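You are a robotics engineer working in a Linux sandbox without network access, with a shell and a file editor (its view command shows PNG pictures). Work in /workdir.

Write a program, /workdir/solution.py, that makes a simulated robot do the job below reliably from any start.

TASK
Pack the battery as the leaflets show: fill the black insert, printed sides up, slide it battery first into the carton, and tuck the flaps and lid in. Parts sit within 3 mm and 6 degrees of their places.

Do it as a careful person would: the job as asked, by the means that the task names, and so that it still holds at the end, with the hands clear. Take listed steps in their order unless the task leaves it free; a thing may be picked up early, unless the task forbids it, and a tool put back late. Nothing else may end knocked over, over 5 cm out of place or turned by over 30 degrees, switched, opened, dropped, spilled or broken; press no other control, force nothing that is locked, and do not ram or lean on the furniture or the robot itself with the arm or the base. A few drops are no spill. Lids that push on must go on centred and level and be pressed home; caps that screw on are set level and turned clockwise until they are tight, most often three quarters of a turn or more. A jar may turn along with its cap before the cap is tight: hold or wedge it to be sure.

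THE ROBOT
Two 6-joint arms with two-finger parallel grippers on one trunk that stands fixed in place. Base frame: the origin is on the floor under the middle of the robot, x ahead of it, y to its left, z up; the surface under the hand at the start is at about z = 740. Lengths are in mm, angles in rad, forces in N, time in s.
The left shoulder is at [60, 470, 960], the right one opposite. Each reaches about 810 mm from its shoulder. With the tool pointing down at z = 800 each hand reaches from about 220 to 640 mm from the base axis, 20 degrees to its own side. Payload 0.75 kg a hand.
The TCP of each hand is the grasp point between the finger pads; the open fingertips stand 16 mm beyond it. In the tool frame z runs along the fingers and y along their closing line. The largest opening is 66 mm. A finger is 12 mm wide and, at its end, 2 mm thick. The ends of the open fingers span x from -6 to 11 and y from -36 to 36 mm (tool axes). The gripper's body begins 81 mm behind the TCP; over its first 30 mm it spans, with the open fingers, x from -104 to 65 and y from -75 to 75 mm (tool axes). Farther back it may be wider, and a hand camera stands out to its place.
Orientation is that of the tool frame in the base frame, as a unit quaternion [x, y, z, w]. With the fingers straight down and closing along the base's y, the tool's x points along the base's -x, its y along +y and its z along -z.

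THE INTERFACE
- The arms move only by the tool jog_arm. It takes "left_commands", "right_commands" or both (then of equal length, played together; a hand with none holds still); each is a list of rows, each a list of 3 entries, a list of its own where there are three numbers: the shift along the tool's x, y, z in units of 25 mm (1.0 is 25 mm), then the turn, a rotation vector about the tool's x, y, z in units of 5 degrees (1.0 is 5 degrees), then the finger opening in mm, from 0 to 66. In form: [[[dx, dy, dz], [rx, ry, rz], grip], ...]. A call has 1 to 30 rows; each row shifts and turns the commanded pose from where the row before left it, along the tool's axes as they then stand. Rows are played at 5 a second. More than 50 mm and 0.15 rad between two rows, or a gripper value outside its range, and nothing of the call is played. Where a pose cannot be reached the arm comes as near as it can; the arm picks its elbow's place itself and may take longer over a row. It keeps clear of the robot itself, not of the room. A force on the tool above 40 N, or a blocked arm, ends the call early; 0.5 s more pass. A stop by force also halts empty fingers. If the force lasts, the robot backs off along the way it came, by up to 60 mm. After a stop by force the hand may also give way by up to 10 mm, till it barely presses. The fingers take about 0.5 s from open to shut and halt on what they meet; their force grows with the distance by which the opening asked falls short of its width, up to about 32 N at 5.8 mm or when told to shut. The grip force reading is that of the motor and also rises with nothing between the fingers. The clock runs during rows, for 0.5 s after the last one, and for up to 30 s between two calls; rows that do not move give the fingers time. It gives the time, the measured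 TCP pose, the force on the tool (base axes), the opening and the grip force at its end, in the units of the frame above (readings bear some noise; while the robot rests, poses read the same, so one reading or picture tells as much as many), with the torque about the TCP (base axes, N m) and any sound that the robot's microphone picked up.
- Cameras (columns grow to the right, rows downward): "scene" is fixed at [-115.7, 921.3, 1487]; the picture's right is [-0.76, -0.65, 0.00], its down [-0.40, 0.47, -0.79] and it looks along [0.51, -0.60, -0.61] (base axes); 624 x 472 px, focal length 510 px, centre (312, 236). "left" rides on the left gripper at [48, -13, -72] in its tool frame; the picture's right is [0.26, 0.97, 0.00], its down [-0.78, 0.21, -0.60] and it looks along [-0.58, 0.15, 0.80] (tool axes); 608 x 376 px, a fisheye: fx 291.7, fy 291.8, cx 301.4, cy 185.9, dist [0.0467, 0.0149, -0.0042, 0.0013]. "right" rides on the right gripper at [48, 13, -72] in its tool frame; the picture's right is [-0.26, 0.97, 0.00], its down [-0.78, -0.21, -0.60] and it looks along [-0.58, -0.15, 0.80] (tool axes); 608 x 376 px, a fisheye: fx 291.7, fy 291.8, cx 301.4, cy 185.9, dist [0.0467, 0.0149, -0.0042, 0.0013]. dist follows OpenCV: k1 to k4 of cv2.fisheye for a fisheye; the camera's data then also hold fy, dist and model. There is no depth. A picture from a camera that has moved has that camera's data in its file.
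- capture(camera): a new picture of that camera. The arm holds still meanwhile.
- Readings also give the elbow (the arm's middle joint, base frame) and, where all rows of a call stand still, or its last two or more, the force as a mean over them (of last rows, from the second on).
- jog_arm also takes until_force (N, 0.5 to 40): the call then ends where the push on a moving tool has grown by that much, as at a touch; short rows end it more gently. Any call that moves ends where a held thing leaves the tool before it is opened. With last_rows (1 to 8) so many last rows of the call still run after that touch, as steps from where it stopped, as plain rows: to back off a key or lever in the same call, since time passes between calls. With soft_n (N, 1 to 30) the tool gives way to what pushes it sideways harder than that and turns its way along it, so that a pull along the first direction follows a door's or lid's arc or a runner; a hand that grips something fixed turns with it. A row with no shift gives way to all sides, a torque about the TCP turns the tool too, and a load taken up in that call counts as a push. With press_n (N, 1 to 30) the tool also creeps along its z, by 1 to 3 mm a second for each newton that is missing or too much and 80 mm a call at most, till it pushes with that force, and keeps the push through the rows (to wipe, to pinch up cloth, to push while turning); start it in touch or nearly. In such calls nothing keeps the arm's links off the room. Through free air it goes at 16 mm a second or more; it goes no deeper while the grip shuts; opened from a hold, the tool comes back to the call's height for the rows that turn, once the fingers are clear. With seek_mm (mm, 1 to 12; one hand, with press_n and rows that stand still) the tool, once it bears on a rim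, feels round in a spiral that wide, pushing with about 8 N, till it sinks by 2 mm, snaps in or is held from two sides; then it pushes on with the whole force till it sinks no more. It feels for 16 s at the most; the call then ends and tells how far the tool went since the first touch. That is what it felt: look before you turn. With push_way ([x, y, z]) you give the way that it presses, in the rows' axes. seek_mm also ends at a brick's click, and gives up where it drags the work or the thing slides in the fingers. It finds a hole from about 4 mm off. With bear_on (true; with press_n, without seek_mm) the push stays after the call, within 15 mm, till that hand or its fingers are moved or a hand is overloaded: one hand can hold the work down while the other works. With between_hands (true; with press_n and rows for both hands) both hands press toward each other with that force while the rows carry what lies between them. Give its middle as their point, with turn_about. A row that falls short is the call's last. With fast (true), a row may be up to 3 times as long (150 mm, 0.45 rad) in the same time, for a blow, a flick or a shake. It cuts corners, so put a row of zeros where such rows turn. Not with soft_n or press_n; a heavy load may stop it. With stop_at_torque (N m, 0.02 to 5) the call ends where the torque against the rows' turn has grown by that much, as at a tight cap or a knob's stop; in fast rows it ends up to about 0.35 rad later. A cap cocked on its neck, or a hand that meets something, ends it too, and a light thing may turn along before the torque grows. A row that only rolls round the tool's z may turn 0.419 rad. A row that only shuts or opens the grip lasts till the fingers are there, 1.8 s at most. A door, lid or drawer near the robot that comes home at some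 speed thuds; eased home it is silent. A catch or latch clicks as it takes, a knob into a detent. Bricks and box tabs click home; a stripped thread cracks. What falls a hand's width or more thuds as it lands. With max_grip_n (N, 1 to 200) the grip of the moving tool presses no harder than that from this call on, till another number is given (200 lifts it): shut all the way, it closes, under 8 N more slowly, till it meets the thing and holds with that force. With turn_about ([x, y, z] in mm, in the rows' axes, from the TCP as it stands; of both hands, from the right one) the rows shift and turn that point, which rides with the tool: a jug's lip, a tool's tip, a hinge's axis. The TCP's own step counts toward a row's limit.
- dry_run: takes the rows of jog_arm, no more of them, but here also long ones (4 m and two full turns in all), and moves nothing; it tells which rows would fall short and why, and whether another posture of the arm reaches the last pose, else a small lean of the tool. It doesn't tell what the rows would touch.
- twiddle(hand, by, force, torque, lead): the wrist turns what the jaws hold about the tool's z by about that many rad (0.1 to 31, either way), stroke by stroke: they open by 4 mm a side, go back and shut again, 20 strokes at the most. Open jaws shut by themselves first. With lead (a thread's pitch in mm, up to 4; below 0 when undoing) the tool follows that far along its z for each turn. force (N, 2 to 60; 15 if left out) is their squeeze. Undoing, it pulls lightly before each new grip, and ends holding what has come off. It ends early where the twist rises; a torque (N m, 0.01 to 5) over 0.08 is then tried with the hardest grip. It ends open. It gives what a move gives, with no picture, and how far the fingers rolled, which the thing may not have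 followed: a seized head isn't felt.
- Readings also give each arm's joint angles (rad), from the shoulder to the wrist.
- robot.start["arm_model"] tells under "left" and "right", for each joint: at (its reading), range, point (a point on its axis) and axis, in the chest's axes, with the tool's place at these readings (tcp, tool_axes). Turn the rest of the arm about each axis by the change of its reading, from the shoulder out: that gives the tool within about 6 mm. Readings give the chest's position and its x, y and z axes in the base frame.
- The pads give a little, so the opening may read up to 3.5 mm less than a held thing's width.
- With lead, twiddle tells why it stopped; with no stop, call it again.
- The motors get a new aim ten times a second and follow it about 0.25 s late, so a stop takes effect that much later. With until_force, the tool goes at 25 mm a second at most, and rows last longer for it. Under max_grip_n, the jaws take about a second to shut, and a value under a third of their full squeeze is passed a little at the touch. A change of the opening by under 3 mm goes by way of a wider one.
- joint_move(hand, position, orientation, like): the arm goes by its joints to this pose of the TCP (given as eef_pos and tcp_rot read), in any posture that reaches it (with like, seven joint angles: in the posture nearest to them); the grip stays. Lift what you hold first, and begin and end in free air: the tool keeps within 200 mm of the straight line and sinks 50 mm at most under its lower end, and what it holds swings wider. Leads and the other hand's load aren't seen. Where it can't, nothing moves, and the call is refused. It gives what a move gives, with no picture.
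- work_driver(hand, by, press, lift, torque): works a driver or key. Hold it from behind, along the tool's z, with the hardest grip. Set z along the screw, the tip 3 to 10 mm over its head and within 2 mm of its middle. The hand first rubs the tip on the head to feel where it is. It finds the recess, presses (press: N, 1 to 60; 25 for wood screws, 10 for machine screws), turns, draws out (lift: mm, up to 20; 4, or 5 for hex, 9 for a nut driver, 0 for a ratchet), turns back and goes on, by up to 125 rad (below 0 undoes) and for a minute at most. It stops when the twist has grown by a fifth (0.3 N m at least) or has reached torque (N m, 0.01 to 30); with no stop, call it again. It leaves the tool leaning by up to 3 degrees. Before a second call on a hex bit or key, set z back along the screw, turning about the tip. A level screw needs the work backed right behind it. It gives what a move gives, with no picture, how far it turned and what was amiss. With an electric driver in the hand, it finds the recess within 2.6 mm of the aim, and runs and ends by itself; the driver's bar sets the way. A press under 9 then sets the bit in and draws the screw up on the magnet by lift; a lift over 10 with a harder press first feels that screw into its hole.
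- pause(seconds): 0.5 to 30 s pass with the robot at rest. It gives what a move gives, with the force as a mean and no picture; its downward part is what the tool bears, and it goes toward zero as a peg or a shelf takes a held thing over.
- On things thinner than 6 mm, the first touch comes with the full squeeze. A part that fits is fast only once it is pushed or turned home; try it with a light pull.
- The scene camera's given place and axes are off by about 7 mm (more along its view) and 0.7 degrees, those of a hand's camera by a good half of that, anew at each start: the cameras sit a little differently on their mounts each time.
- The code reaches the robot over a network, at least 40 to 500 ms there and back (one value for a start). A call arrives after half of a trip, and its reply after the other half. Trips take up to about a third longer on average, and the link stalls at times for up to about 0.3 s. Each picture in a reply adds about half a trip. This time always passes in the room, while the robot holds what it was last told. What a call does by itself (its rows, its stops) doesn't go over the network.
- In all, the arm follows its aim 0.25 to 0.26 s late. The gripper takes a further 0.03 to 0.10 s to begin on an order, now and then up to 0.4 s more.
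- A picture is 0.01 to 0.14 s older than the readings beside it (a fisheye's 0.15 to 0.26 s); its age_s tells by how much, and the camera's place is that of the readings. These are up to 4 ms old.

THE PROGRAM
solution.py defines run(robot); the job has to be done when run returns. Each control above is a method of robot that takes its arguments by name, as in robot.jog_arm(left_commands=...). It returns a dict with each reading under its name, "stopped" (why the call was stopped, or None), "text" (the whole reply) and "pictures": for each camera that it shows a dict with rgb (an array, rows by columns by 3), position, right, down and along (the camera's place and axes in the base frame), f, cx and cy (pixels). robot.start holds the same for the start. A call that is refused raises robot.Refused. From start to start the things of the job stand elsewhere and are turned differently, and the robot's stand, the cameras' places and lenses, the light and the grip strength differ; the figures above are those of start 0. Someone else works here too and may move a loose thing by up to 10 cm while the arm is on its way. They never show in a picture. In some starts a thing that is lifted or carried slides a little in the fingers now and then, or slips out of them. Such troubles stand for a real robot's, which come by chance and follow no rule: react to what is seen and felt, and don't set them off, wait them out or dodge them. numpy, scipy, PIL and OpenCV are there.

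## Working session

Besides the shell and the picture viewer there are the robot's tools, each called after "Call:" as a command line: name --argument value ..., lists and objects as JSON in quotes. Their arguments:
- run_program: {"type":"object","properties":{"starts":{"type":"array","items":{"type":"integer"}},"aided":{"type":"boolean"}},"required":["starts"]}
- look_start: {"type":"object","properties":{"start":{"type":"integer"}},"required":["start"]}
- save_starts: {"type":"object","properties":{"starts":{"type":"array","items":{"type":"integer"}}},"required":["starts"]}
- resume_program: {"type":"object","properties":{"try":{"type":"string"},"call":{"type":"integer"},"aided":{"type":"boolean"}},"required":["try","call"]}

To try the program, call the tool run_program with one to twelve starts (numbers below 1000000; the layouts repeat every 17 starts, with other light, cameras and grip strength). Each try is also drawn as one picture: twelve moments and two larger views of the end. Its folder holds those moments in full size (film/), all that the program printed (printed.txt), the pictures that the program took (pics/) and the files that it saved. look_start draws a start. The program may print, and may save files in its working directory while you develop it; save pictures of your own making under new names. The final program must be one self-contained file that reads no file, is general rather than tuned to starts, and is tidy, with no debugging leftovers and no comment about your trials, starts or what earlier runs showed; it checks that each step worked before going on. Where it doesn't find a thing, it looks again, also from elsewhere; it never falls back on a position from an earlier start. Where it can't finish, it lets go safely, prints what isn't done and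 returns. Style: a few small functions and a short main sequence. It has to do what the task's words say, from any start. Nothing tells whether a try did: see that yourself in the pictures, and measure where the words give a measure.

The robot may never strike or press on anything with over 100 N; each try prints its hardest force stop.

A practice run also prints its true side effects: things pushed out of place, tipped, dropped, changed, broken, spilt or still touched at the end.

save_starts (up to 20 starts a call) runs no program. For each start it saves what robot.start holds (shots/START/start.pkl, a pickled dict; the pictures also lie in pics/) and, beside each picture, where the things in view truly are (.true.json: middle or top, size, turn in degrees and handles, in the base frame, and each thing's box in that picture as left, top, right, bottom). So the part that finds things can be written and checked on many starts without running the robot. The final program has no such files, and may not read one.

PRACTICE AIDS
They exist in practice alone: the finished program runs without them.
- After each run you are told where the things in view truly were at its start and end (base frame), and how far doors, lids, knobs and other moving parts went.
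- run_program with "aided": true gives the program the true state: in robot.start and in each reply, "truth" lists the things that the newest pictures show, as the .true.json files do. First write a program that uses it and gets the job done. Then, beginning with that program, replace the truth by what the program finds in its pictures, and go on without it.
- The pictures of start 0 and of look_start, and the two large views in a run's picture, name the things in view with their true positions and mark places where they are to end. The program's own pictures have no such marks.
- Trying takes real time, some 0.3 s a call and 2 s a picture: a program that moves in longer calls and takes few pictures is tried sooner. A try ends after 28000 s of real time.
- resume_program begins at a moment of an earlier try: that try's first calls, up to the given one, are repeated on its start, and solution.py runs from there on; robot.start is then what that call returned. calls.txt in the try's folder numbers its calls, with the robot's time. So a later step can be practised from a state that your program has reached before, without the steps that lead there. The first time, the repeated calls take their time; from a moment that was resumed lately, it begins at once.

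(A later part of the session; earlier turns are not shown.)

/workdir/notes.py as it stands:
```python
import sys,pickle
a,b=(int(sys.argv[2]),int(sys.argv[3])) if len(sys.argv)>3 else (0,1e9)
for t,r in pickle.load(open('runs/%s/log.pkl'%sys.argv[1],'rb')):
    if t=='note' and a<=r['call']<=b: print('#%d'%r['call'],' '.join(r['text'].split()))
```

```bash
cd /workdir; cat src/d_vision.py src/e_grips.py
```

```text
# ---------------------------------------------------------------- seeing

class View:
    """A picture of a hand's camera, with the parts that the fingers hide."""

    def __init__(self, arm, picture):
        self.arm, self.lens = arm, picture
        self.rgb = cv2.GaussianBlur(picture["rgb"].astype(np.float32), (0, 0), .7)
        self.light = cv2.GaussianBlur(picture["rgb"].astype(np.float32) ** 2.2, (0, 0), .7)
        self.clear = np.zeros(self.rgb.shape[:2], np.uint8)
        self.clear[4:-4, 4:-4] = 1

    @property
    def pose(self):
        return self.arm.pose @ self.arm.camera

    def pixels(self, T, points):
        """Where points show that are given in a frame T, which is given in the camera's."""
        points, lens = apply(T, points), self.lens
        out = np.hypot(points[..., 0], points[..., 1]) + 1e-9
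        angle = np.arctan2(out, points[..., 2])
        bent = angle * np.polyval([*lens["dist"][::-1], 1], angle**2)
        return points[..., :2] * (bent / out)[..., None] * [lens["f"], lens["fy"]] + [lens["cx"], lens["cy"]]

    def hide(self, T, corners):
        points = np.array([a + share * (b - a) for a in corners for b in corners for share in (0, .25, .5)])
        hull = cv2.convexHull(self.pixels(T, points).astype(np.int32))
        cv2.fillConvexPoly(self.clear, hull, 0)
        cv2.polylines(self.clear, [hull], True, 0, 7)

    def sample(self, image, pixels):
        pixels = pixels.astype(np.float32)
        return cv2.remap(image, pixels[..., 0], pixels[..., 1], cv2.INTER_LINEAR)

    def feel_edges(self, T, edges, radius):
        """Search across each edge point: gives its pixel, its normal, the way to the edge, and whether it shows."""
        points, along, contrast, facing = np.split(edges, 4, axis=1)
        at = self.pixels(T, points)
        normal = (self.pixels(T, points + .1 * along) - at)[:, ::-1] * [-1, 1]
        normal /= norm(normal, axis=1, keepdims=True)
        steps = np.arange(-radius - 1, radius + 1.1, .5)
        line = at[:, None] + steps[:, None] * normal[:, None]
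        clear = self.sample(self.clear, line)
        slope, fine = (np.gradient((self.sample(image, line) * contrast[:, None]).sum(2), .5, axis=1) * clear
                       for image in (self.rgb, self.light))
        best = (np.minimum(slope, .3 + .1 * slope) * (1 - .4 * (steps / radius)**2)).argmax(1)
        way, peak = steps[best], slope[np.arange(len(at)), best]
        for _ in range(3):
            weight = fine.clip(0)**2 * np.exp(-(steps - way[:, None])**2 / 3) + 1e-9
            way = weight @ steps / weight.sum(1)
        shows = (((inv(T)[:3, 3] - points) * facing).sum(1) > 0) & (clear[:, len(steps) // 2] > 0)
        return at, normal, np.where(peak > .06, way, 99), shows

    def align(self, T, edges, doubt, radius):
        """Fit a pose to the edges: gives the motion to it and how well that is known."""
        twist = np.zeros(6)
        for radius in [*np.geomspace(radius, 2, 6).round(), 2]:
            at, normal, way, shows = self.feel_edges(T @ motion(twist), edges, radius)
            slopes = np.array([((self.pixels(T @ motion(twist + step), edges[:, :3]) - at) * normal).sum(1) * 100
                               for step in np.eye(6) / 100]).T
            step = np.zeros(6)
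            for spread in np.geomspace(radius / 2, max(radius / 6, .6), 6):
                weight = shows / (1 + ((way - slopes @ step) / spread)**2)**2 / max(1, spread)**2
                known = slopes.T @ (slopes * weight[:, None])
                step = np.linalg.solve(known + inv(doubt), slopes.T @ (weight * way) - inv(doubt) @ twist)
            twist += step
        return twist, known

    def agreement(self, T, edges, least=1):
        """The share of the edge points in view that the picture bears out, of so many points at the least."""
        *_, way, shows = self.feel_edges(T, edges, 2)
        return (shows & (abs(way) < 1.3)).sum() / max(shows.sum(), least)

    def share(self, T, shape, margin=0):
        """How much of a thing's top, and of a margin around it, is in clear view."""
        top = (grid(3, 1 / 6) + [0, 0, 1]) * (shape.size + [2 * margin, 2 * margin, 0])
        return self.sample(self.clear, self.pixels(T, top)).mean()

    def candidates(self, shape, around, reach, count=6):
        """The poses within reach of a place at which the picture, seen from above, is most like the shape's drawing."""
        scale = max(shape.size) / 32
        half = int(max(np.hypot(box[1], box[3]) for box, _ in shape.drawing) / scale) + 2
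        span, yaws = int(reach / scale), np.arange(0, 360, 6)
        pixels = self.pixels(inv(self.pose) @ pose(*around[:3, 3] + [0, 0, shape.size[2]]), grid(half + span, scale))
        image, clear = tones(self.sample(self.rgb, pixels)), self.sample(self.clear, pixels)[..., None]
        scores = np.array([likeness(image, clear, shape, apply(pose(yaw=-yaw), grid(half, scale))) for yaw in yaws])
        found = []
        while scores.max() > .4 and len(found) < count:
            turn, row, column = np.unravel_index(scores.argmax(), scores.shape)
            found.append(pose(*around[:3, 3] + grid(span, scale)[row, column], yaw=yaws[turn]))
            scores[abs((yaws - yaws[turn] + 180) % 360 - 180) < 120, max(row - 8, 0):row + 9, max(column - 8, 0):column + 9] = 0
        return found


def grid(half, scale):
    steps = np.arange(-half, half + 1) * scale
    return np.dstack([*np.meshgrid(steps, steps), np.zeros((len(steps), len(steps)))])


def tones(rgb):
    """Brightness and two hues, of which a shadow changes only the first."""
    return np.log(np.add(rgb, 15) / 115) @ np.array([[1 / 3, -1.5, 1], [1 / 3, 3, 0], [1 / 3, -1.5, -1]])


def likeness(image, clear, shape, points):
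    """The correlation of a shape's drawing with an image at each place, over the image's clear parts."""
    def total(a, b):
        return fftconvolve(a.astype(np.float32), b[::-1, ::-1].astype(np.float32), "valid", axes=(0, 1))

    def spread(squares, sums):
        return (squares - sums**2 / count).sum(2).clip(0) + .002 * count[..., 0]

    paint, inside = np.zeros(points.shape), np.zeros((*points.shape[:2], 1))
    for box, colour in shape.drawing:
        paint[within(points, box)], inside[within(points, box)] = tones(colour), 1
    image, count = image * clear, total(clear, inside).clip(0) + 1
    seen, drawn = total(image, inside), total(clear, paint)
    shared = (total(image, paint) - seen * drawn / count).sum(2) * np.sqrt(count[..., 0] / inside.sum())
    return shared / np.sqrt(spread(total(image**2, inside), seen) * spread(total(clear, paint**2), drawn))


class Thing:
    """A thing of the job. While a hand carries it, `pose` is its pose in that hand."""

    def __init__(self, shape, place):
        self.shape, self.pose = shape, place

    def correct(self, change):
        self.pose = self.pose @ motion(change)


class Belief:
    """A Kalman filter over the arms' joint offsets and the poses of the things that lie still."""
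    LOOSE = np.diag([15, 15, .5, .15, .15, 8]) ** 2

    def __init__(self, arms):
        """At first the hands may be turned by some degrees from their readings, but shifted by little."""
        self.members, self.doubt = [], np.zeros((0, 0))
        for arm in arms:
            usual = shoulder(arm.side) @ pose(420, 0, -150)
            shift = jacobian(arm.side, joints(arm.side, usual), usual @ TCP)[:3]
            self.forget(arm, inv(np.eye(6) / .05**2 + shift.T @ shift / 5**2))

    def rows(self, member):
        return np.eye(len(self.doubt))[6 * self.members.index(member):][:6]

    def forget(self, member, doubt=LOOSE):
        if member not in self.members:
            self.members.append(member)
            self.doubt = np.pad(self.doubt, (0, 6))
        rows = self.rows(member)
        others = np.eye(len(self.doubt)) - rows.T @ rows
        self.doubt = others @ self.doubt @ others + rows.T @ doubt @ rows

    def age(self, arm):
        """The offsets hold less well the farther the arm has gone since its last picture."""
        rows = self.rows(arm)
        self.doubt += rows.T @ rows * (.0007**2 + .0001**2 * arm.travel)
        arm.travel = 0

    def link(self, arm, thing):
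        """How the thing's pose, as the arm's camera sees it, hangs on the filter's state."""
        return self.rows(thing) - jacobian(arm.side, arm.q + arm.offsets, thing.pose) @ self.rows(arm)

    def fit(self, view, shape, place, radius):
        slopes = jacobian(view.arm.side, view.arm.q + view.arm.offsets, place) @ self.rows(view.arm)
        T = inv(view.pose) @ place
        return view.align(T, shape.edges, slopes @ self.doubt @ slopes.T + self.LOOSE, 2 + radius * 290 / norm(T[:3, 3]))

    def take_in(self, view, thing, twist, known):
        """Correct the arm and the things by a fit; a thing far from where it was expected has moved."""
        for moved in (False, True):
            link = self.link(view.arm, thing)
            noise = inv(known + 1e-4 * np.eye(6)) + np.diag([.1, .1, .15, .08, .08, .05])**2
            weight = inv(link @ self.doubt @ link.T + noise)
            if moved or twist @ weight @ twist < 25:
                break
            self.forget(thing)
        gain = self.doubt @ link.T @ weight
        self.doubt = self.doubt - gain @ link @ self.doubt
        for member, change in zip(self.members, (gain @ twist).reshape(-1, 6)):
            member.correct(change)


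# ---------------------------------------------------------------- choosing an arm and a grip

TABLE, PEDESTALS, FIXTURE = 740, 760.5, 770.5       # the heights at which things lie
PLATFORM = 188, 844                                 # the front and top of the robot's own stand, with a margin
LEAFLETS = 72, .36                                  # how near behind the rest's middle they may stand, and their slope
HAND = np.array([(x, y * side, z) for side in (1, -1) for x, y, z in (
    (-21, 75, 81), (28, 75, 81), (-65, 30, 70), (-45, 30, 70), (60, 25, 97), (118, 25, 111), (-21, 65, 41))])


class Grip:
    """A way to hold a thing. Where it is let go, the fingertips must stay `floor` mm over its underside's place."""

    def __init__(self, hand, awkwardness, width, opening, force, floor):
        self.hand, self.awkwardness = hand, awkwardness
        self.width, self.opening, self.force, self.floor = width, opening, force, floor


def grips(middle, pitches, shifts=(0,), turns=(0, 180), awkwardness=0, **hold):
    """Grips across the y of a pose, with the hand turned round, set off along the thing or leaning."""
    return [Grip(middle @ pose(yaw=turn) @ pose(shift, 0, 4.8 * abs(np.sin(np.radians(pitch))), pitch=pitch),
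                 awkwardness + abs(pitch - 6) * (.25 if pitch >= 0 else .4) + .2 * abs(shift), **hold)
            for turn in turns for shift in shifts for pitch in pitches]


LEANS = (-20, -10, 0, 10, 20, 27, 33, 38)
GRIPS = {STRIP: grips(pose(z=-1.2), LEANS, (0, 12), width=26, opening=40, force=10, floor=2.5)
         + grips(pose(z=-1.2, yaw=90), LEANS, awkwardness=12, width=48, opening=62, force=10, floor=5.5),
         BOOKLET: grips(pose(z=-1, yaw=90), LEANS, (0, 12, 24), width=56, opening=66, force=10, floor=6),
         BATTERY: grips(pose(z=-.5), LEANS[1:5], width=37, opening=51, force=15, floor=-3),
         INSERT: grips(pose(12.2, 0, 9.2, yaw=90), LEANS[:5], (0, 10, -10), width=17, opening=33, force=200, floor=0)}
FULL_GRIPS = grips(pose(12.3, 0, 10.3, yaw=90), (0, 5, 10), width=16.6, opening=26, force=200, floor=0)
CONTENTS = [(STRIP, pose(50, 17.5, 5.5)), (STRIP, pose(50, -17.5, 5.5)),
            (BOOKLET, pose(50, 0, 8)), (BATTERY, pose(-40.2, 0, 7.9))]


def ease(arm, hand, rest):
    """How well an arm reaches a pose and the air over it, up to 15; at -inf it doesn't."""
    x, _, z = apply(hand, HAND).T
    behind = apply(inv(rest.pose) @ hand, HAND)[:, 1]
    room = np.min([np.maximum(x - PLATFORM[0], z - PLATFORM[1]), z - PEDESTALS - 8,
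                   LEAFLETS[0] + LEAFLETS[1] * (z - TABLE) - behind + 5])
    slack = arm.slack(hand, up(hand, 35)) if room > 0 else 0
    return min(100 * slack, 8 + room, 15) if slack > .015 else -np.inf


def apart(a, b, gap):
    """Whether the outlines of two things leave a gap."""
    def box(thing):
        return thing.pose[:2, 3].tolist(), (thing.shape.size[:2] + float(gap)).tolist(), heading(thing.pose)
    return cv2.rotatedRectangleIntersection(box(a), box(b))[0] == cv2.INTERSECT_NONE
```

```bash
cd /workdir; cat src/f_cell.py src/g_job.py
```

```text
# ---------------------------------------------------------------- finding, picking and placing

LOOKOUTS = (390, 430), (480, 220), (320, 200), (300, -30), (450, 0), (300, 400), (470, 480), (380, 110)
VANTAGES = [pose(x, y, 940, pitch=32, yaw=90) for x in range(260, 560, 20) for y in range(-100, 560, 20)]
IN_HAND = np.diag([2.5, .4, 1.2, 1, 3, .5]) ** 2
IN_POCKET = np.diag([2, 2, 1.5, 3, 3, 2]) ** 2


class Cell:
    """The two arms and what is known of the things around them."""

    def __init__(self, robot):
        self.robot = robot
        self.left, self.right = Arm(robot, "left"), Arm(robot, "right")
        self.belief = Belief([self.left, self.right])
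        self.carton = Thing(CARTON, pose(390, 430, FIXTURE))
        self.insert = Thing(INSERT, pose(300, 80, TABLE))
        self.rest = Thing(REST, pose(470, 100, TABLE))
        self.right.jump(pose(330, -430, 990))
        self.left.jump(pose(390, 430, 960, pitch=32, yaw=90))

    def look(self, arm):
        """Take a picture; open, empty fingers in it also tell where the camera sits on the hand."""
        view = View(arm, self.robot.capture(camera=arm.side)["pictures"][arm.side])
        unsure = arm.camera_doubt[2, 2] ** .5
        if arm.load is None and arm.width > 30 and unsure > .12:
            twist, known = view.align(inv(arm.camera), finger_edges(arm.width), arm.camera_doubt, 2 + 6 * unsure)
            if view.agreement(inv(arm.camera) @ motion(twist), finger_edges(arm.width)) > .7:
                arm.camera, arm.camera_doubt = inv(motion(twist)) @ arm.camera, inv(inv(arm.camera_doubt) + known)
        for hull in finger_hulls(arm.width):
            view.hide(inv(arm.camera), hull)
        self.belief.age(arm)
        return view

    def track(self, view, thing, radius=5):
        """Correct a thing's pose from a picture; tells whether the thing shows near where it was."""
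        twist, known = self.belief.fit(view, thing.shape, thing.pose, radius)
        if view.agreement(inv(view.pose) @ thing.pose @ motion(twist), thing.shape.edges, 65) < .7:
            return False
        self.belief.take_in(view, thing, twist, known)
        return True

    def detect(self, view, shape, level):
        """Where a shape may lie in a picture, best first: how well it fits, how much of it shows, and its pose."""
        found = []
        for place in view.candidates(shape, pose(*view.pose[:2, 3], level), 170 + shape.size.max() / 2):
            twist, _ = self.belief.fit(view, shape, place, shape.size.max() / 14)
            T = inv(view.pose) @ place @ motion(twist)
            found.append(((view.agreement(T, shape.edges, 45) + view.agreement(T, shape.marks, 20)) / 2,
                          view.share(T, shape), place @ motion(twist * [1, 1, 0, 0, 0, 1])))
        return sorted(found, key=lambda entry: -entry[0])

    def adopt(self, view, thing, place):
        thing.pose = place
        self.belief.forget(thing)
        return self.track(view, thing, 12) and self.track(view, thing)

    def sight(self, view, thing, radius=8):
        """Correct the pose of a thing that must be in view, near where it was."""
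        if not self.track(view, thing, radius) and not any(
                fit > .8 and norm(between(thing.pose, place)) < 25 and self.adopt(view, thing, place)
                for fit, _, place in self.detect(view, thing.shape, thing.pose[2, 3])):
            raise Trouble("the %s is not where it was" % thing.shape.name)

    def search(self, thing, wanted=lambda place: True):
        """Look for a thing from above: where it was, wherever something like it shows, and all over the table."""
        arm, shape, was = self.left, thing.shape, thing.pose
        hints = [was] + [pose(x, y, was[2, 3], yaw=90) for x, y in sorted(LOOKOUTS, key=lambda spot: norm(spot - was[:2, 3]))]
        spots = [spot for spot in VANTAGES if arm.slack(spot) > .1]
        for turn in range(14):
            view = self.look(arm)
            for other in (self.carton, self.insert, self.rest):
                if other is not thing and other in self.belief.members:
                    self.track(view, other, 10)
            for fit, share, place in self.detect(view, shape, was[2, 3]):
                if wanted(place) and fit > .83 and share > .8 and self.adopt(view, thing, place):
                    return thing
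                if wanted(place) and fit > .75 and turn % 3 != 2:
                    hints.insert(0, place)
                    break
            hint = hints.pop(0) if hints else was
            best = max(spots, key=lambda spot: view.share(inv(spot @ arm.camera) @ hint, shape, 20) - norm((spot - hint)[:3, 3]) / 500)
            spots = [spot for spot in spots if norm((spot - best)[:3, 3]) > 30]
            self.travel(arm, best)
        raise Trouble("the %s was not found" % shape.name)

    def calibrate(self, arm):
        """Let an arm that has seen nothing yet look at the insert from two sides."""
        for lean in (pose(0, -30, 180, pitch=32, yaw=-90), pose(0, -30, 110, pitch=20, yaw=-50)):
            self.travel(arm, pose(*self.insert.pose[:3, 3]) @ lean)
            view = self.look(arm)
            for fit, _, place in self.detect(view, INSERT, TABLE)[:1]:
                if arm.calibrated and self.track(view, self.insert, 10) or fit > .75 and self.adopt(view, self.insert, place):
                    arm.calibrated = True

    def travel(self, arm, target, height=800):
        """Go to a pose through free air; the other arm makes room, and the hand turns where nothing is near."""
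        other = self.right if arm is self.left else self.left
        if other.pose[2, 3] < 980:
            other.move(up(other.pose, max(0, 830 - other.pose[2, 3])), pose(330, 430 * SIDE[other.side], 990))
        start, turns = arm.pose, abs(arm.solve(target)[5] - arm.q[5]) > .6
        if arm.load:
            start[0, 3] += max(0, PLATFORM[0] + 4 - apply(start @ arm.load.pose, arm.load.shape.corners)[:, 0].min())
        way = [up(T, max(0, (810 if turns else height) - T[2, 3])) for T in (start, target)]
        if turns:
            way[1:1] = [pose(np.clip(T[0, 3], 325, max(325, self.rest.pose[0, 3] - 45)) - T[0, 3]) @ T for T in way]
        arm.move(start, *way, target)

    def choose(self, ways, *places):
        """The merit of the best way to hold a thing at all these places, the arm, and the grip."""
        return max(((min(ease(arm, place @ grip.hand, self.rest) for place in places) - grip.awkwardness - 4 * (arm is self.right), arm, grip)
                    for arm in (self.left, self.right) for grip in ways), key=lambda option: option[0])

    def pick(self, thing, ways, goal):
        """Grip a thing so that it can be brought to its goal, and lift it; gives the arm and the grip."""
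        merit, arm, grip = self.choose(ways, thing.pose, goal)
        if merit == -np.inf:
            raise Trouble("the %s is out of reach" % thing.shape.name)
        if not arm.calibrated:
            self.calibrate(arm)
        arm.grip = 66
        for height in (70, 25):
            self.travel(arm, up(thing.pose @ grip.hand, height), 800 if height > 50 else 0)
            self.sight(self.look(arm), thing, height / 6)
        hand = thing.pose @ grip.hand
        arm.grip = grip.opening
        arm.move(up(hand, 10), hand, step=8)
        arm.settle(hand, .8)
        arm.fingers(grip.width - 6, grip.force, rows=6)
        self.belief.forget(thing)
        arm.load, thing.pose = thing, inv(arm.pose) @ thing.pose
        thing.pose[1, 3] = inv(grip.hand)[1, 3]
        arm.move(up(arm.pose, 14), step=8)
        self.check_hold(self.look(arm), grip)
        return arm, grip

    def check_hold(self, view, grip):
        """See how the hand holds its load, and leave the load out of the picture."""
        arm, thing = view.arm, view.arm.load
        if abs(arm.width - grip.width + 1.5) > 3.5:
            raise Trouble("the %s has slipped from the fingers" % thing.shape.name)
        edges = thing.shape.on_black
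        slopes = np.array([between(thing.pose, motion(step) @ thing.pose) * 100 for step in np.eye(6) / 100]).T
        for slide in (0, 5, -5, 10, -10):
            held = pose(slide) @ thing.pose
            held = held @ motion(view.align(inv(arm.camera) @ held, edges, slopes @ IN_HAND @ slopes.T, 14)[0])
            if view.agreement(inv(arm.camera) @ held, edges, 36) > .7:
                thing.pose = held
                break
        else:
            raise Trouble("the %s has turned in the fingers" % thing.shape.name)
        view.hide(inv(arm.camera) @ thing.pose, thing.shape.corners)

    def release_pose(self, arm, grip, place):
        """The hand's pose for letting go of its load at a place."""
        tips = apply(inv(arm.load.pose), [[-4.8, 0, -.6], [4.8, 0, .3]])[:, 2].min()
        return up(place @ inv(arm.load.pose), max(.3, grip.floor + .7 - tips))

    def release(self, arm, grip, place):
        arm.fingers(grip.width + 4)
        arm.load.pose, arm.load = place, None
        arm.move(up(arm.pose, 25), step=8)
        arm.fingers(66)


# ---------------------------------------------------------------- the job

def mouth(carton):
    """The frame of the carton's mouth: on its lower edge, with y into the carton."""
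    return carton.pose @ pose(0, 99, 0, yaw=180)


def entry(carton, depth, lift=2.6):
    """The insert's pose when its battery end is so deep in the carton."""
    return mouth(carton) @ pose(0, depth - 93.5, lift, yaw=-90)


def survey(cell):
    """Find the carton, the insert, the parts rest and the parts on it."""
    cell.search(cell.carton)
    cell.search(cell.insert)
    cell.search(cell.rest, lambda place: heading(place) < 0)
    parts = []
    for shape, _ in CONTENTS:
        parts.append(cell.search(Thing(shape, up(cell.rest.pose, PEDESTALS - TABLE)),
                                 lambda place: all(norm(place[:2, 3] - part.pose[:2, 3]) > 15 for part in parts)))
    parts[:2] = sorted(parts[:2], key=lambda part: -part.pose[0, 3])
    return parts


def set_out_insert(cell, parts):
    """Bring the empty insert to where all its pockets are within easy reach, unless it lies well."""
    def merit(place):
        return (sum(cell.choose(GRIPS[shape], part.pose, place @ seat)[0] for part, (shape, seat) in zip(parts, CONTENTS))
                + cell.choose(FULL_GRIPS, place, entry(cell.carton, 0), entry(cell.carton, 87))[0])

    insert = cell.insert
    places = [cell.rest.pose @ pose(along, -aside) for along in range(-150, 101, 50) for aside in (120, 150, 190)]
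    places = [pose(*place[:2, 3], TABLE, yaw=heading(place)) for place in places if apart(Thing(INSERT, place), cell.carton, 80)]
    best = max(places, key=lambda place: merit(place) + cell.choose(GRIPS[INSERT], insert.pose, place)[0])
    if merit(insert.pose) < merit(best) - 8 or abs(heading(insert.pose) + 90) > 30:
        arm, grip = cell.pick(insert, GRIPS[INSERT], best)
        cell.travel(arm, up(best, 10) @ inv(insert.pose), 790)
        cell.check_hold(cell.look(arm), grip)
        arm.move(cell.release_pose(arm, grip, best), step=5)
        cell.release(arm, grip, best)
        if not cell.track(cell.look(arm), insert):
            cell.search(insert)


def fill(cell, part, seat):
    """Put a part into its pocket."""
    insert = cell.insert
    arm, grip = cell.pick(part, GRIPS[part.shape], insert.pose @ seat)
    for height in (25, 8):
        cell.travel(arm, up(cell.release_pose(arm, grip, insert.pose @ seat), height), 780 if height > 10 else 0)
        view = cell.look(arm)
        cell.check_hold(view, grip)
        cell.sight(view, insert)
    hand = cell.release_pose(arm, grip, insert.pose @ seat)
    if part.shape is BATTERY:
        arm.settle(up(hand, 8))
    arm.move(hand, step=5)
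    arm.settle(hand)
    cell.release(arm, grip, insert.pose @ seat)
    view = cell.look(arm)
    cell.track(view, insert)
    return view.align(inv(view.pose) @ insert.pose @ seat, part.shape.on_black, IN_POCKET, 12)


def sight_carton(cell, *hands):
    """Look at the carton's mouth from these hand poses; gives the mouth's frame."""
    for hand in hands:
        cell.travel(cell.left, mouth(cell.carton) @ hand, 815)
        cell.sight(cell.look(cell.left), cell.carton, 12)
    return mouth(cell.carton)


def start_insert(cell):
    """Carry the full insert by its middle rib and slide it so far into the carton that it lies there by itself."""
    insert, carton = cell.insert, cell.carton
    sight_carton(cell, pose(0, 20, 100, pitch=25, yaw=-90), pose(20, 0, 50, pitch=10, yaw=-90))
    arm, grip = cell.pick(insert, FULL_GRIPS, entry(carton, 87))
    cell.travel(arm, entry(carton, -45, 6) @ inv(insert.pose), 790)
    for depth, lift in ((-12, 4), (-3, 2.6), (-3, 2.6)):
        view = cell.look(arm)
        cell.check_hold(view, grip)
        cell.track(view, carton)
        arm.move(entry(carton, depth, lift) @ inv(insert.pose), step=4)
    arm.settle(entry(carton, -3) @ inv(insert.pose), .8)
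    cell.look(arm)
    arm.move(entry(carton, 6) @ inv(insert.pose), step=3, free=False)
    cell.look(arm)
    arm.move(entry(carton, 45, 2.2) @ inv(insert.pose), step=5, free=False)
    cell.look(arm)
    arm.move(entry(carton, 87, 1.8) @ inv(insert.pose), step=5, free=False)
    cell.look(arm)
    cell.release(arm, grip, entry(carton, 87, 1))


def fingertip(x, y, z, pitch):
    """The pose of the shut hand, its camera toward the carton, with the leading corner of its tip at a point."""
    return pose(x, y, z, pitch=pitch, yaw=-90) @ pose(4.8)


def push_home(cell):
    """Push the insert the rest of the way with the shut fingertips."""
    arm, at = cell.left, mouth(cell.carton)
    arm.grip = 0
    cell.travel(arm, at @ fingertip(0, -115, 7, 15), 810)
    cell.look(arm)
    arm.move(at @ fingertip(0, -50, 7, 25), step=8, free=False)
    cell.look(arm)
    arm.move(at @ fingertip(0, -10, 8.5, 35), step=8, free=False)
    cell.look(arm)
    arm.move(at @ fingertip(0, 4, 8.5, 35), step=4, free=False)
    cell.look(arm)
    arm.move(at @ fingertip(0, -15, 9, 35), at @ fingertip(0, -20, 40, 25))
    arm.fingers(66)
    cell.look(arm)
```

```bash
cd /workdir; cat build.py dev/dbg.py dev/y1.py dev/y4.py dev/y6.py
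```

```text
# build.py main.py [run checkpoint]  -> solution.py with hooks;  build.py final -> clean program
import sys,glob,pickle
s=''.join(open(f).read() for f in sorted(glob.glob('src/*.py')))
if sys.argv[1]!='final':
    s+=open('dev/dbg.py').read()
    if len(sys.argv)>2:
        c=[r for t,r in pickle.load(open('runs/%s/log.pkl'%sys.argv[2],'rb')) if t=='check' and r['name']==sys.argv[3]][-1]
        s+='RESUME = (%d, "%s")\n'%(c['call'],c['blob']);print('resume at call',c['call'])
    s+=open('dev/'+sys.argv[1]).read()
open('solution.py','w').write(s.rstrip()+'\n');compile(s,'solution.py','exec')


# ================= development hooks
import pickle as _pickle, time as _time
np.set_printoptions(precision=2, suppress=True, linewidth=200)
LOG = []
def log(tag, **k): LOG.append((tag, k))
def dump(): _pickle.dump(LOG, open('log.pkl', 'wb'))
_follow = Arm.follow
def _f(self, path, *a, **k):
    q0 = self.q; trim = self.trim.copy()
    try: _follow(self, path, *a, **k)
    finally: log('follow', side=self.side, q0=q0, path=np.array(path)[-3:], n=len(path), aim=self.aim, q=self.q, trim=trim, free=(a[0] if a else k.get('free', True)), load=self.load is not None, call=CALLS[0])
Arm.follow = _f
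CALLS = [0]; TRUTH = {}; LAST = {}
class Spy:
    def __init__(s, robot):
        s.r = robot; s.start = robot.start; s.Refused = robot.Refused; s.take(robot.start)
    def take(s, r):
        seen = {}
        for t in r.get('truth') or []: seen.setdefault(t['name'], []).append(t)
        TRUTH.update(seen); LAST['r'] = r
    def __getattr__(s, name):
        def call(**k):
            CALLS[0] += 1
            r = getattr(s.r, name)(**k); s.take(r)
            if name != 'capture':
                extra = [l for l in r['text'].split('\n') if 'reach' in l or not any(l.startswith(w) for w in ('time', 'left', 'right', 'chest'))]
                if extra or r['stopped']: print('  #%d' % CALLS[0], name, r['stopped'], extra)
                log('call', name=name, call=CALLS[0], text=r['text'])
            return r
        return call
def snap(arm, tag=''):
    r = arm.robot.capture(camera=arm.side)
    log('pic', what=tag, side=arm.side, picture=r['pictures'][arm.side], q=arm.q, width=arm.width, truth=r.get('truth'), call=CALLS[0], offsets=arm.offsets)


import base64 as _b64, zlib as _zl, io as _io
RESUME = None
class _P(_pickle.Pickler):
    def persistent_id(s, o):
        if isinstance(o, Spy): return 'robot'
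        if isinstance(o, Shape): return 'S' + o.name
        if isinstance(o, type) and o.__name__ in ('Cell', 'Arm', 'Thing', 'Belief', 'Job'): return 'C' + o.__name__
def checkpoint(tag, *state):
    f = _io.BytesIO(); _P(f).dump(state); log('check', name=tag, call=CALLS[0], blob=_b64.b64encode(_zl.compress(f.getvalue())).decode()); print('checkpoint', tag, CALLS[0])
def restore(robot):
    class U(_pickle.Unpickler):
        def persistent_load(s, i):
            return robot if i == 'robot' else globals()[i[1:]] if i[0] == 'C' else [v for v in globals().values() if isinstance(v, Shape) and v.name == i[1:]][0]
    CALLS[0] = RESUME[0]
    return U(_io.BytesIO(_zl.decompress(_b64.b64decode(RESUME[1])))).load()
def guarded(f):
    def run(robot):
        try: f(Spy(robot))
        finally: dump()
    return run
_look = Cell.look
def _l(self, arm, *a, **k):
    v = _look(self, arm, *a, **k)
    log('pic', what=TAG[0], side=arm.side, picture=v.lens, q=arm.q, width=arm.width, truth=LAST['r'].get('truth'), call=CALLS[0], offsets=arm.offsets, camera=arm.camera, hand=arm.pose)
    return v
Cell.look = _l; TAG = ['']
def angles():
    T = LAST['r'].get('truth') or []
    f = lambda n: ' '.join('%.0f' % t['now'] for t in sorted([t for t in T if t['name'] == n], key=lambda t: t['pivot'][0]))
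    return 'flaps %s lid %s tongue %s' % (f('dust flap'), f('carton lid'), f('tuck tongue'))

NAMES = {'insert': 'pocket insert', 'parts rest': 'parts rest', 'strip pack': 'adhesive strip pack', 'booklet': 'warranty booklet', 'battery': 'replacement battery', 'carton': 'open battery carton'}
NOTES = []
def note(*a):
    s = ' '.join(str(v) for v in a); log('note', text=s, call=CALLS[0])
    if VERBOSE: print('#%d' % CALLS[0], s)
VERBOSE = False
def eul(T): return np.r_[T[:3, 3], Rotation.from_matrix(T[:3, :3]).as_euler('xyz', degrees=True)]
_align = View.align
def _a(self, T, edges, doubt, radius):
    r = _align(self, T, edges, doubt, radius); LAST['T'] = T @ motion(r[0])
    *_, way, shows = self.feel_edges(LAST['T'], edges, 2); LAST['fit'] = (*r, (shows & (abs(way) < 1.3)).sum(), shows.sum()); return r
View.align = _a
_track = Cell.track
def _t(self, view, thing, *a, **k):
    ok = _track(self, view, thing, *a, **k); f = LAST['fit']
    if f[3] > 20: note('track', view.arm.side[0], thing.shape.name, ok, '%d/%d' % f[2:], f[0])
    log('fit', call=CALLS[0], shape=thing.shape.name, T=LAST['T'], ok=ok)
    return ok
Cell.track = _t
_hold = Cell.check_hold
def _h(self, view, grip, *a, **k):
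    try: return _hold(self, view, grip, *a, **k)
    finally:
        f = LAST['fit']; arm = view.arm; log('fit', call=CALLS[0], shape=arm.load.shape.name, T=LAST['T'], ok=True)
        note('hold', arm.load.shape.name, 'w %.1f' % arm.width, '%d/%d' % f[2:], f[0], 'vs grip', eul(grip.hand @ arm.load.pose))
Cell.check_hold = _h
_settle = Arm.settle
def _s(self, target, *a, **k):
    n = CALLS[0]; _settle(self, target, *a, **k); note('settle', CALLS[0] - n, (self.pose - target)[:3, 3], between(target, self.pose)[3:])
Arm.settle = _s
_fingers = Arm.fingers
def _g(self, *a, **k):
    p = self.pose; _fingers(self, *a, **k); note('fingers', a, 'w %.1f' % self.width, (self.pose - p)[:3, 3], 'F', LAST['r'].get(self.side + '_grasp_force'))
Arm.fingers = _g
@guarded
def run(robot):
    cell = Cell(robot)
    parts = survey(cell); checkpoint('survey', cell, parts)
    set_out_insert(cell, parts); checkpoint('staged', cell, parts)
    for i, (part, (_, seat)) in enumerate(zip(parts, CONTENTS)):
        TAG[0] = part.shape.name[:4]
        r = fill(cell, part, seat); print(part.shape.name, r[0], LAST['fit'][2:]); checkpoint('part%d' % i, cell, parts)
    TAG[0] = 'start'; start_insert(cell); checkpoint('started', cell, parts)
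    TAG[0] = 'push'; push_home(cell); checkpoint('home', cell, parts)
@guarded
def run(robot):
    cell, parts = restore(robot)
    TAG[0] = 'start'; start_insert(cell); cell.look(cell.left); checkpoint('started', cell, parts)
    TAG[0] = 'push'; push_home(cell); checkpoint('home', cell, parts)
@guarded
def run(robot):
    c, parts = restore(robot); carton = c.carton
    L = c.left; M = sight_carton(c, pose(0, -15, 45, pitch=25, yaw=-90))
    def say(t, T=np.eye(4)): print(t, (inv(M) @ L.pose @ inv(T))[:3, 3], angles(), LAST['r'].get('left_wrist_force'))
    H = pose(pitch=20, yaw=-90) @ pose(4.8, 0, 0)
    L.fingers(0)
    for s in (1, -1):
        L.move(M @ pose(s * 68, -9, 35) @ H); c.track(c.look(L), carton); M = mouth(carton)
        L.move(M @ pose(s * 68, -9, 8) @ H, step=6)
        L.move(*[M @ pose(s * x, y, 8) @ H for x, y in ((58, -9), (50, -8), (44, -5), (43, 0), (43, 3))], step=5, free=False)
        c.look(L); say('held', H)
        L.move(M @ pose(s * 38, -20, 10) @ H, M @ pose(s * 10, -20, 45) @ H, step=8); c.look(L); say('off', H)
    L.fingers(40); H = pose(roll=45) @ pose(0, 20, 0)
    L.move(M @ pose(0, -42, 35) @ H); print(c.track(c.look(L), carton)); M = mouth(carton)
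    checkpoint('flaps', c, carton)
    def go(*P): L.move(*[M @ pose(0, y, z) @ H for y, z in P], step=4, free=False)
    L.move(M @ pose(0, -42, -8) @ H)
    go((-26, -7), (-25, 0), (-23, 7), (-19, 13), (-14, 15), (-11, 13), (-9, 11)); say('bent', H)
    go((-26, 14), (-26, -5)); c.look(L); say('back', H)
    checkpoint('bent', c, carton)
    for p in ((-14, -4), (-13, 1), (-11.5, 5), (-9.5, 7.5), (-7.5, 9), (-5, 10), (4, 10)):
        go(p); say('shut', H)
    go((-12, 10)); say('off', H)
    robot.pause(seconds=10); say('later', H)
    L.move(M @ pose(0, -15, 45, pitch=25, yaw=-90)); c.look(L); say('end')
```

```bash
cd /workdir; sed -e 's/^    c, parts = restore(robot); carton = c.carton/    c, parts = restore(robot); carton = c.carton; start_insert(c); push_home(c); checkpoint("home", c, parts)/' dev/y6.py > dev/y7.py; python3 build.py y7.py 020_start0 part3; cat tr.py show.py; cat start0/pics/000_scene.true.json 2>/dev/null | head -c 200; ls shots/0/pics
```

```text
resume at call 130
# truth per picture: tr.py run from
import pickle,sys,numpy as np
np.set_printoptions(precision=1,suppress=True,linewidth=200)
L=pickle.load(open('runs/%s/log.pkl'%sys.argv[1],'rb'));F=''
for t,r in L:
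    if t=='call': F=[l[18:] for l in r['text'].split('\n') if 'left_wrist_f' in l][0]
    if t=='pic' and r['call']>=int(sys.argv[2]):
        T=r['truth'];f=lambda n:' '.join('%.0f'%t['now'] for t in sorted([t for t in T if t['name']==n],key=lambda t:t['pivot'][0]))
        print(r['call'],r['hand'][:3,3] if 'hand' in r else '',F,*['%s %s t%s z%s y%.0f'%(u['name'][:3],np.array(u['centre']).astype(int),u.get('tilt'),np.array(u['foot_top_z']).astype(int),u.get('yaw')) for u in T if u['name'] in('pocket insert','open battery carton')],'f',f('dust flap'),'l',f('carton lid'),'t',f('tuck tongue'))
# show.py run idx,idx,... cols scale [x0 y0 x1 y1]
from tools import *
import sys
P=[r for t,r in pickle.load(open('runs/%s/log.pkl'%sys.argv[1],'rb')) if t=='pic']
a=sys.argv[2];I=[i for i,r in enumerate(P) if r['what']==a] if not a[-1].isdigit() else [int(i) for i in a.split(',')]
box=[int(v) for v in sys.argv[5:9]] or [0,0,608,376];ims=[]
for i in I:
    x0,y0,x1,y1=box;im=cv2.resize((255*(P[i]['picture']['rgb'][y0:y1,x0:x1]/255.)**.8).astype(np.uint8),None,fx=float(sys.argv[4]),fy=float(sys.argv[4]),interpolation=cv2.INTER_CUBIC)
    cv2.putText(im,'%d #%d %s'%(i%len(P),P[i]['call'],P[i]['what']),(3,14),0,.5,(255,255,0));ims.append(im)
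save(tile(ims,int(sys.argv[3])));print(len(P),'pictures')
000_left.json
000_left.png
000_left.true.json
000_right.json
000_right.png
000_right.true.json
000_scene.json
000_scene.png
000_scene.true.json
```

Call:
resume_program --try "runs/020_start0" --call 130 --aided true

```text
start 0: the program crashed; ended at 255 s after 19 calls; force stops 0; side effects: none; picture: runs/027_start0/film.png
truly, at the start (base frame, mm): pocket insert middle [276.0, 124.0, 747.0], turned 93.0 degrees; replacement battery middle [417.0, 294.0, 762.0], turned -81.0 degrees; warranty booklet middle [446.0, 107.0, 761.0], turned -81.0 degrees; adhesive strip pack middle [403.0, 191.0, 761.0], turned -81.0 degrees; adhesive strip pack middle [462.0, 200.0, 761.0], turned -81.0 degrees; open battery carton middle [370.0, 490.0, 780.0], turned 180.0 degrees; dust flap middle [425.0, 382.0, 781.0], turned to 105.0 degrees (shut 0.0, open 150.0); tuck tongue middle [369.0, 366.0, 768.0], turned to 80.0 degrees (shut -20.0, open 90.0); carton lid middle [369.0, 381.0, 769.0], turned to 100.0 degrees (shut 0.0, open 175.0); parts rest middle [431.0, 205.0, 750.0], turned -81.0 degrees; leaflet middle [670.0, 57.0, 873.0], turned -90.0 degrees; white cell nest middle [525.0, -288.0, 746.0], turned -90.0 degrees
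truly, at the end (base frame, mm): pocket insert middle [366.0, 281.0, 759.0], turned -90.0 degrees; replacement battery middle [364.0, 321.0, 761.0], turned -90.0 degrees; warranty booklet middle [366.0, 230.0, 762.0], turned -89.0 degrees; open battery carton middle [370.0, 490.0, 780.0], turned 180.0 degrees; carton lid middle [369.0, 386.0, 763.0], turned to 152.4 degrees (shut 0.0, open 175.0); parts rest middle [431.0, 205.0, 750.0], turned -81.0 degrees; dust flap middle [313.0, 383.0, 781.0], turned to 105.0 degrees (shut 0.0, open 150.0); yellow cell nest middle [525.0, -458.0, 746.0], turned -90.0 degrees; blue cell nest middle [525.0, -373.0, 746.0], turned -90.0 degrees; white cell nest middle [525.0, -288.0, 746.0], turned -90.0 degrees; leaflet middle [670.0, 57.0, 873.0], turned -90.0 degrees; long sample battery middle [675.0, -453.0, 762.0], turned 0.0 degrees; leaflet middle [723.0, 527.0, 873.0], turned -95.0 degrees; short sample battery middle [675.0, -375.0, 762.0], turned 0.0 degrees; cell rest middle [675.0, -375.0, 750.0], turned -90.0 degrees; slim sample battery middle [675.0, -297.0, 762.0], turned 0.0 degrees
truly, parts that move: dust flap turns from 0 (shut) to 150 (open) degrees: 105 at the start, 105 to 105 on the way, 105 at the end; tuck tongue turns from -20 (shut) to 90 (open) degrees: 80 at the start, 80 to 81.8 on the way, 81.8 at the end; carton lid turns from 0 (shut) to 175 (open) degrees: 100 at the start, 100 to 153.9 on the way, 152.4 at the end; dust flap turns from 0 (shut) to 150 (open) degrees: 105 at the start, 105 to 105 on the way, 105 at the end; dust flap turns from 0 (shut) to 150 (open) degrees: 105 at the start, 105 to 105 on the way, 105 at the end
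  #149 jog_arm stopped in row 5 (left hand): the held thing left the tool; the commanded pose is now the measured one ['stopped in row 5 (left hand): the held thing left the tool; the commanded pose is now the measured one']
Traceback (most recent call last):
  File "solution.py", line 879, in run
    try: f(Spy(robot))
         ~^^^^^^^^^^^^
  File "solution.py", line 930, in run
    c, parts = restore(robot); carton = c.carton; start_insert(c); push_home(c); checkpoint("home", c, parts)
                                                  ~~~~~~~~~~~~^^^
  File "solution.py", line 791, in start_insert
    arm.move(entry(carton, depth, lift) @ inv(insert.pose), step=4)
    ~~~~~~~~^^^^^^^^^^^^^^^^^^^^^^^^^^^^^^^^^^^^^^^^^^^^^^^^^^^^^^^
  File "solution.py", line 196, in move
    self.follow(path[1:], free)
    ~~~~~~~~~~~^^^^^^^^^^^^^^^^
  File "solution.py", line 836, in _f
    try: _follow(self, path, *a, **k)
         ~~~~~~~^^^^^^^^^^^^^^^^^^^^^
  File "solution.py", line 179, in follow
    self.send(aims + 2 * aims[-1:] + [q + sag + self.trim[0]])
    ~~~~~~~~~^^^^^^^^^^^^^^^^^^^^^^^^^^^^^^^^^^^^^^^^^^^^^^^^^
  File "solution.py", line 169, in send
    raise Trouble("the arm was stopped: %s" % (reply["stopped"] or "out of reach"))
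<run_path>.Trouble: the arm was stopped: stopped in row 5 (left hand): the held thing left the tool; the commanded pose is now the measured one
```

```bash
cd /workdir; python3 notes.py 027_start0 | cut -c1-200; python3 tr.py 027_start0 130; python3 notes.py 025_start0 130 150| cut -c1-200; python3 tr.py 025_start0 130 | head -12; cat runs/027_start0/calls.txt | tail -22 | cut -c1-200
```

```text
#132 track l carton True 163/164 [1.15 0.56 0.57 0.03 0.05 0.58]
#134 track l carton True 149/149 [-0.62 -0.06 0.33 -0. 0.04 0.05]
#137 track l insert True 181/183 [-1.12 -1.46 -0.64 -0.02 0.19 -0.07]
#139 track l insert True 158/158 [ 0.33 0.67 0.58 -0.07 0.05 -0.15]
#141 settle 1 [ 0.62 -0.73 -0.03] [-0.19 -0.25 0.13]
#142 fingers (10.600000000000001, 200) w 16.1 [-0.27 -0.22 0.03] F 31.9
#144 hold insert w 16.1 94/95 [ 0.03 -0.56 -0.18 0.14 0.25 -0.16] vs grip [ 0.03 -0.81 -0.12 -0.03 0.49 -0.14]
#146 hold insert w 16.1 93/93 [ 0.11 0. -0.02 0.03 0.06 -0.03] vs grip [ 0.15 -0.8 -0.14 0. 0.55 -0.18]
#146 track l carton True 50/50 [ 0.41 -0.79 0.01 -0.02 -0.01 0.14]
#148 hold insert w 16.1 93/93 [ 0.03 -0.02 -0.05 0.01 -0.04 -0.02] vs grip [ 0.18 -0.83 -0.19 0.01 0.52 -0.19]
#148 track l carton True 80/80 [-0.21 -0.05 0.29 -0.03 0.01 0.03]
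132 [371.4 411.  870.7] [2.5, -1.5, -1.2] poc [325  89 747] t0 z[740 754] y-82 ope [370 490 780] t0 z[770 790] y180 f 105 l 100 t 80
134 [392.  390.9 821.5] [3.4, -0.6, -0.5] poc [325  89 747] t0 z[740 754] y-82 ope [370 490 780] t0 z[770 790] y180 f 105 105 l 100 t 80
137 [329.2  79.  820.9] [-3.4, 4.8, -0.5] poc [325  89 747] t0 z[740 754] y-82 ope [370 490 780] t0 z[770 790] y180 f 105 105 l 100 t 80
139 [328.9  80.1 775.5] [-3.1, 5.8, -0.8] poc [325  89 747] t0 z[740 754] y-82 ope [370 490 780] t0 z[770 790] y180 f 105 l 100 t 80
144 [330.9  76.2 764.9] [0.6, -0.2, -1.4] poc [325  88 761] t0 z[754 768] y-83 ope [370 490 780] t0 z[770 790] y180 f 105 l 100 t 80
146 [372.3 242.4 787. ] [-0.2, 0.7, -1.0] poc [368 254 784] t0 z[776 791] y-90 ope [370 490 780] t0 z[770 790] y180 f 105 l 100 t 80
148 [371.9 274.9 785.5] [-4.0, 2.9, -2.2] poc [368 287 782] t0 z[774 789] y-91 ope [370 490 780] t0 z[770 790] y180 f 105 l 100 t 80
#132 track l carton True 163/164 [1.15 0.56 0.57 0.03 0.05 0.58]
#134 track l carton True 149/149 [-0.62 -0.06 0.33 -0. 0.04 0.05]
#137 track l insert True 181/183 [-1.12 -1.46 -0.64 -0.02 0.19 -0.07]
#139 track l insert True 158/158 [ 0.33 0.67 0.58 -0.07 0.05 -0.15]
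#141 settle 1 [ 0.62 -0.71 -0.03] [-0.19 -0.25 -0.1 ]
#142 fingers (10.600000000000001, 200) w 15.7 [-0.27 -0.22 0.03] F 32.4
#144 hold insert w 15.7 95/95 [ 0. -0.57 0. 0.06 0.31 -0.2 ] vs grip [ 0. -0.85 0.06 -0.1 0.56 -0.02]
#146 hold insert w 15.7 95/95 [ 0.13 0.01 -0.01 0.01 0.06 -0.03] vs grip [ 0.14 -0.84 0.05 -0.09 0.63 -0.05]
#146 track l carton True 50/51 [-0.41 -0.79 0.1 -0.01 0.02 -0.01]
#148 hold insert w 15.7 95/95 [ 0.04 -0.02 -0.05 0.02 -0.03 -0.03] vs grip [ 0.18 -0.86 -0. -0.08 0.6 -0.08]
#148 track l carton True 77/78 [ 0.86 0. 0.09 -0.03 -0.05 0.12]
#150 hold insert w 15.7 93/95 [ 0.01 -0. -0. -0.02 -0.01 0.02] vs grip [ 0.18 -0.86 -0. -0.09 0.59 -0.05]
#150 track l carton True 82/82 [ 0.51 0.06 0.12 -0.03 -0.04 0.19]
132 [371.4 411.  870.7] [2.5, -1.5, -1.2] poc [325  89 747] t0 z[740 754] y-82 ope [370 490 780] t0 z[770 790] y180 f 105 l 100 t 80
134 [392.  390.9 821.5] [3.4, -0.6, -0.5] poc [325  89 747] t0 z[740 754] y-82 ope [370 490 780] t0 z[770 790] y180 f 105 105 l 100 t 80
137 [329.2  79.  820.9] [-3.4, 4.8, -0.5] poc [325  89 747] t0 z[740 754] y-82 ope [370 490 780] t0 z[770 790] y180 f 105 105 l 100 t 80
139 [328.9  80.1 775.5] [-3.1, 5.8, -0.8] poc [325  89 747] t0 z[740 754] y-82 ope [370 490 780] t0 z[770 790] y180 f 105 l 100 t 80
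144 [330.3  77.  764.9] [0.7, -0.4, -0.6] poc [324  88 762] t0 z[755 769] y-82 ope [370 490 780] t0 z[770 790] y180 f 105 l 100 t 80
146 [373.1 242.6 786.6] [0.6, 0.6, -1.9] poc [369 254 783] t0 z[776 791] y-90 ope [370 490 780] t0 z[770 790] y180 f 105 l 100 t 80
148 [372.  274.  785.5] [-2.2, 2.2, -1.6] poc [368 286 783] t1 z[775 790] y-90 ope [370 490 780] t0 z[770 790] y180 f 105 l 100 t 80
150 [373.7 282.5 783.7] [3.5, -2.4, -2.4] poc [369 295 780] t1 z[773 788] y-90 ope [370 490 780] t0 z[770 790] y180 f 105 l 100 t 80
154 [371.7 282.6 784.2] [2.6, -1.6, -3.0] poc [368 295 781] t0 z[773 788] y-91 ope [370 490 780] t0 z[770 790] y180 f 105 l 100 t 80
156 [372.8 293.5 784.8] [-2.5, 2.7, -2.0] poc [368 306 781] t0 z[774 789] y-90 ope [370 490 780] t0 z[770 790] y180 f 105 l 100 t 80
158 [373.6 330.3 784.1] [4.4, -1.7, -2.9] poc [369 343 780] t0 z[773 788] y-90 ope [370 490 780] t0 z[770 790] y180 f 105 l 100 t 80
160 [373.6 373.5 784.2] [-1.1, 0.2, -1.0] poc [369 386 780] t0 z[773 788] y-90 ope [370 490 780] t0 z[770 790] y180 f 105 105 l 100 t 80
128 215.7 s jog_arm
129 217.1 s jog_arm
130 217.2 s capture
131 222.9 s jog_arm
132 223.0 s capture
133 225.8 s jog_arm
134 225.8 s capture
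135 230.2 s jog_arm
136 234.3 s jog_arm
137 234.4 s capture
138 236.9 s jog_arm
139 237.1 s capture
140 239.6 s jog_arm
141 241.0 s jog_arm
142 243.4 s jog_arm
143 245.2 s jog_arm
144 245.3 s capture
145 249.4 s jog_arm
146 249.6 s capture
147 253.3 s jog_arm
148 253.4 s capture
149 255.1 s jog_arm
```

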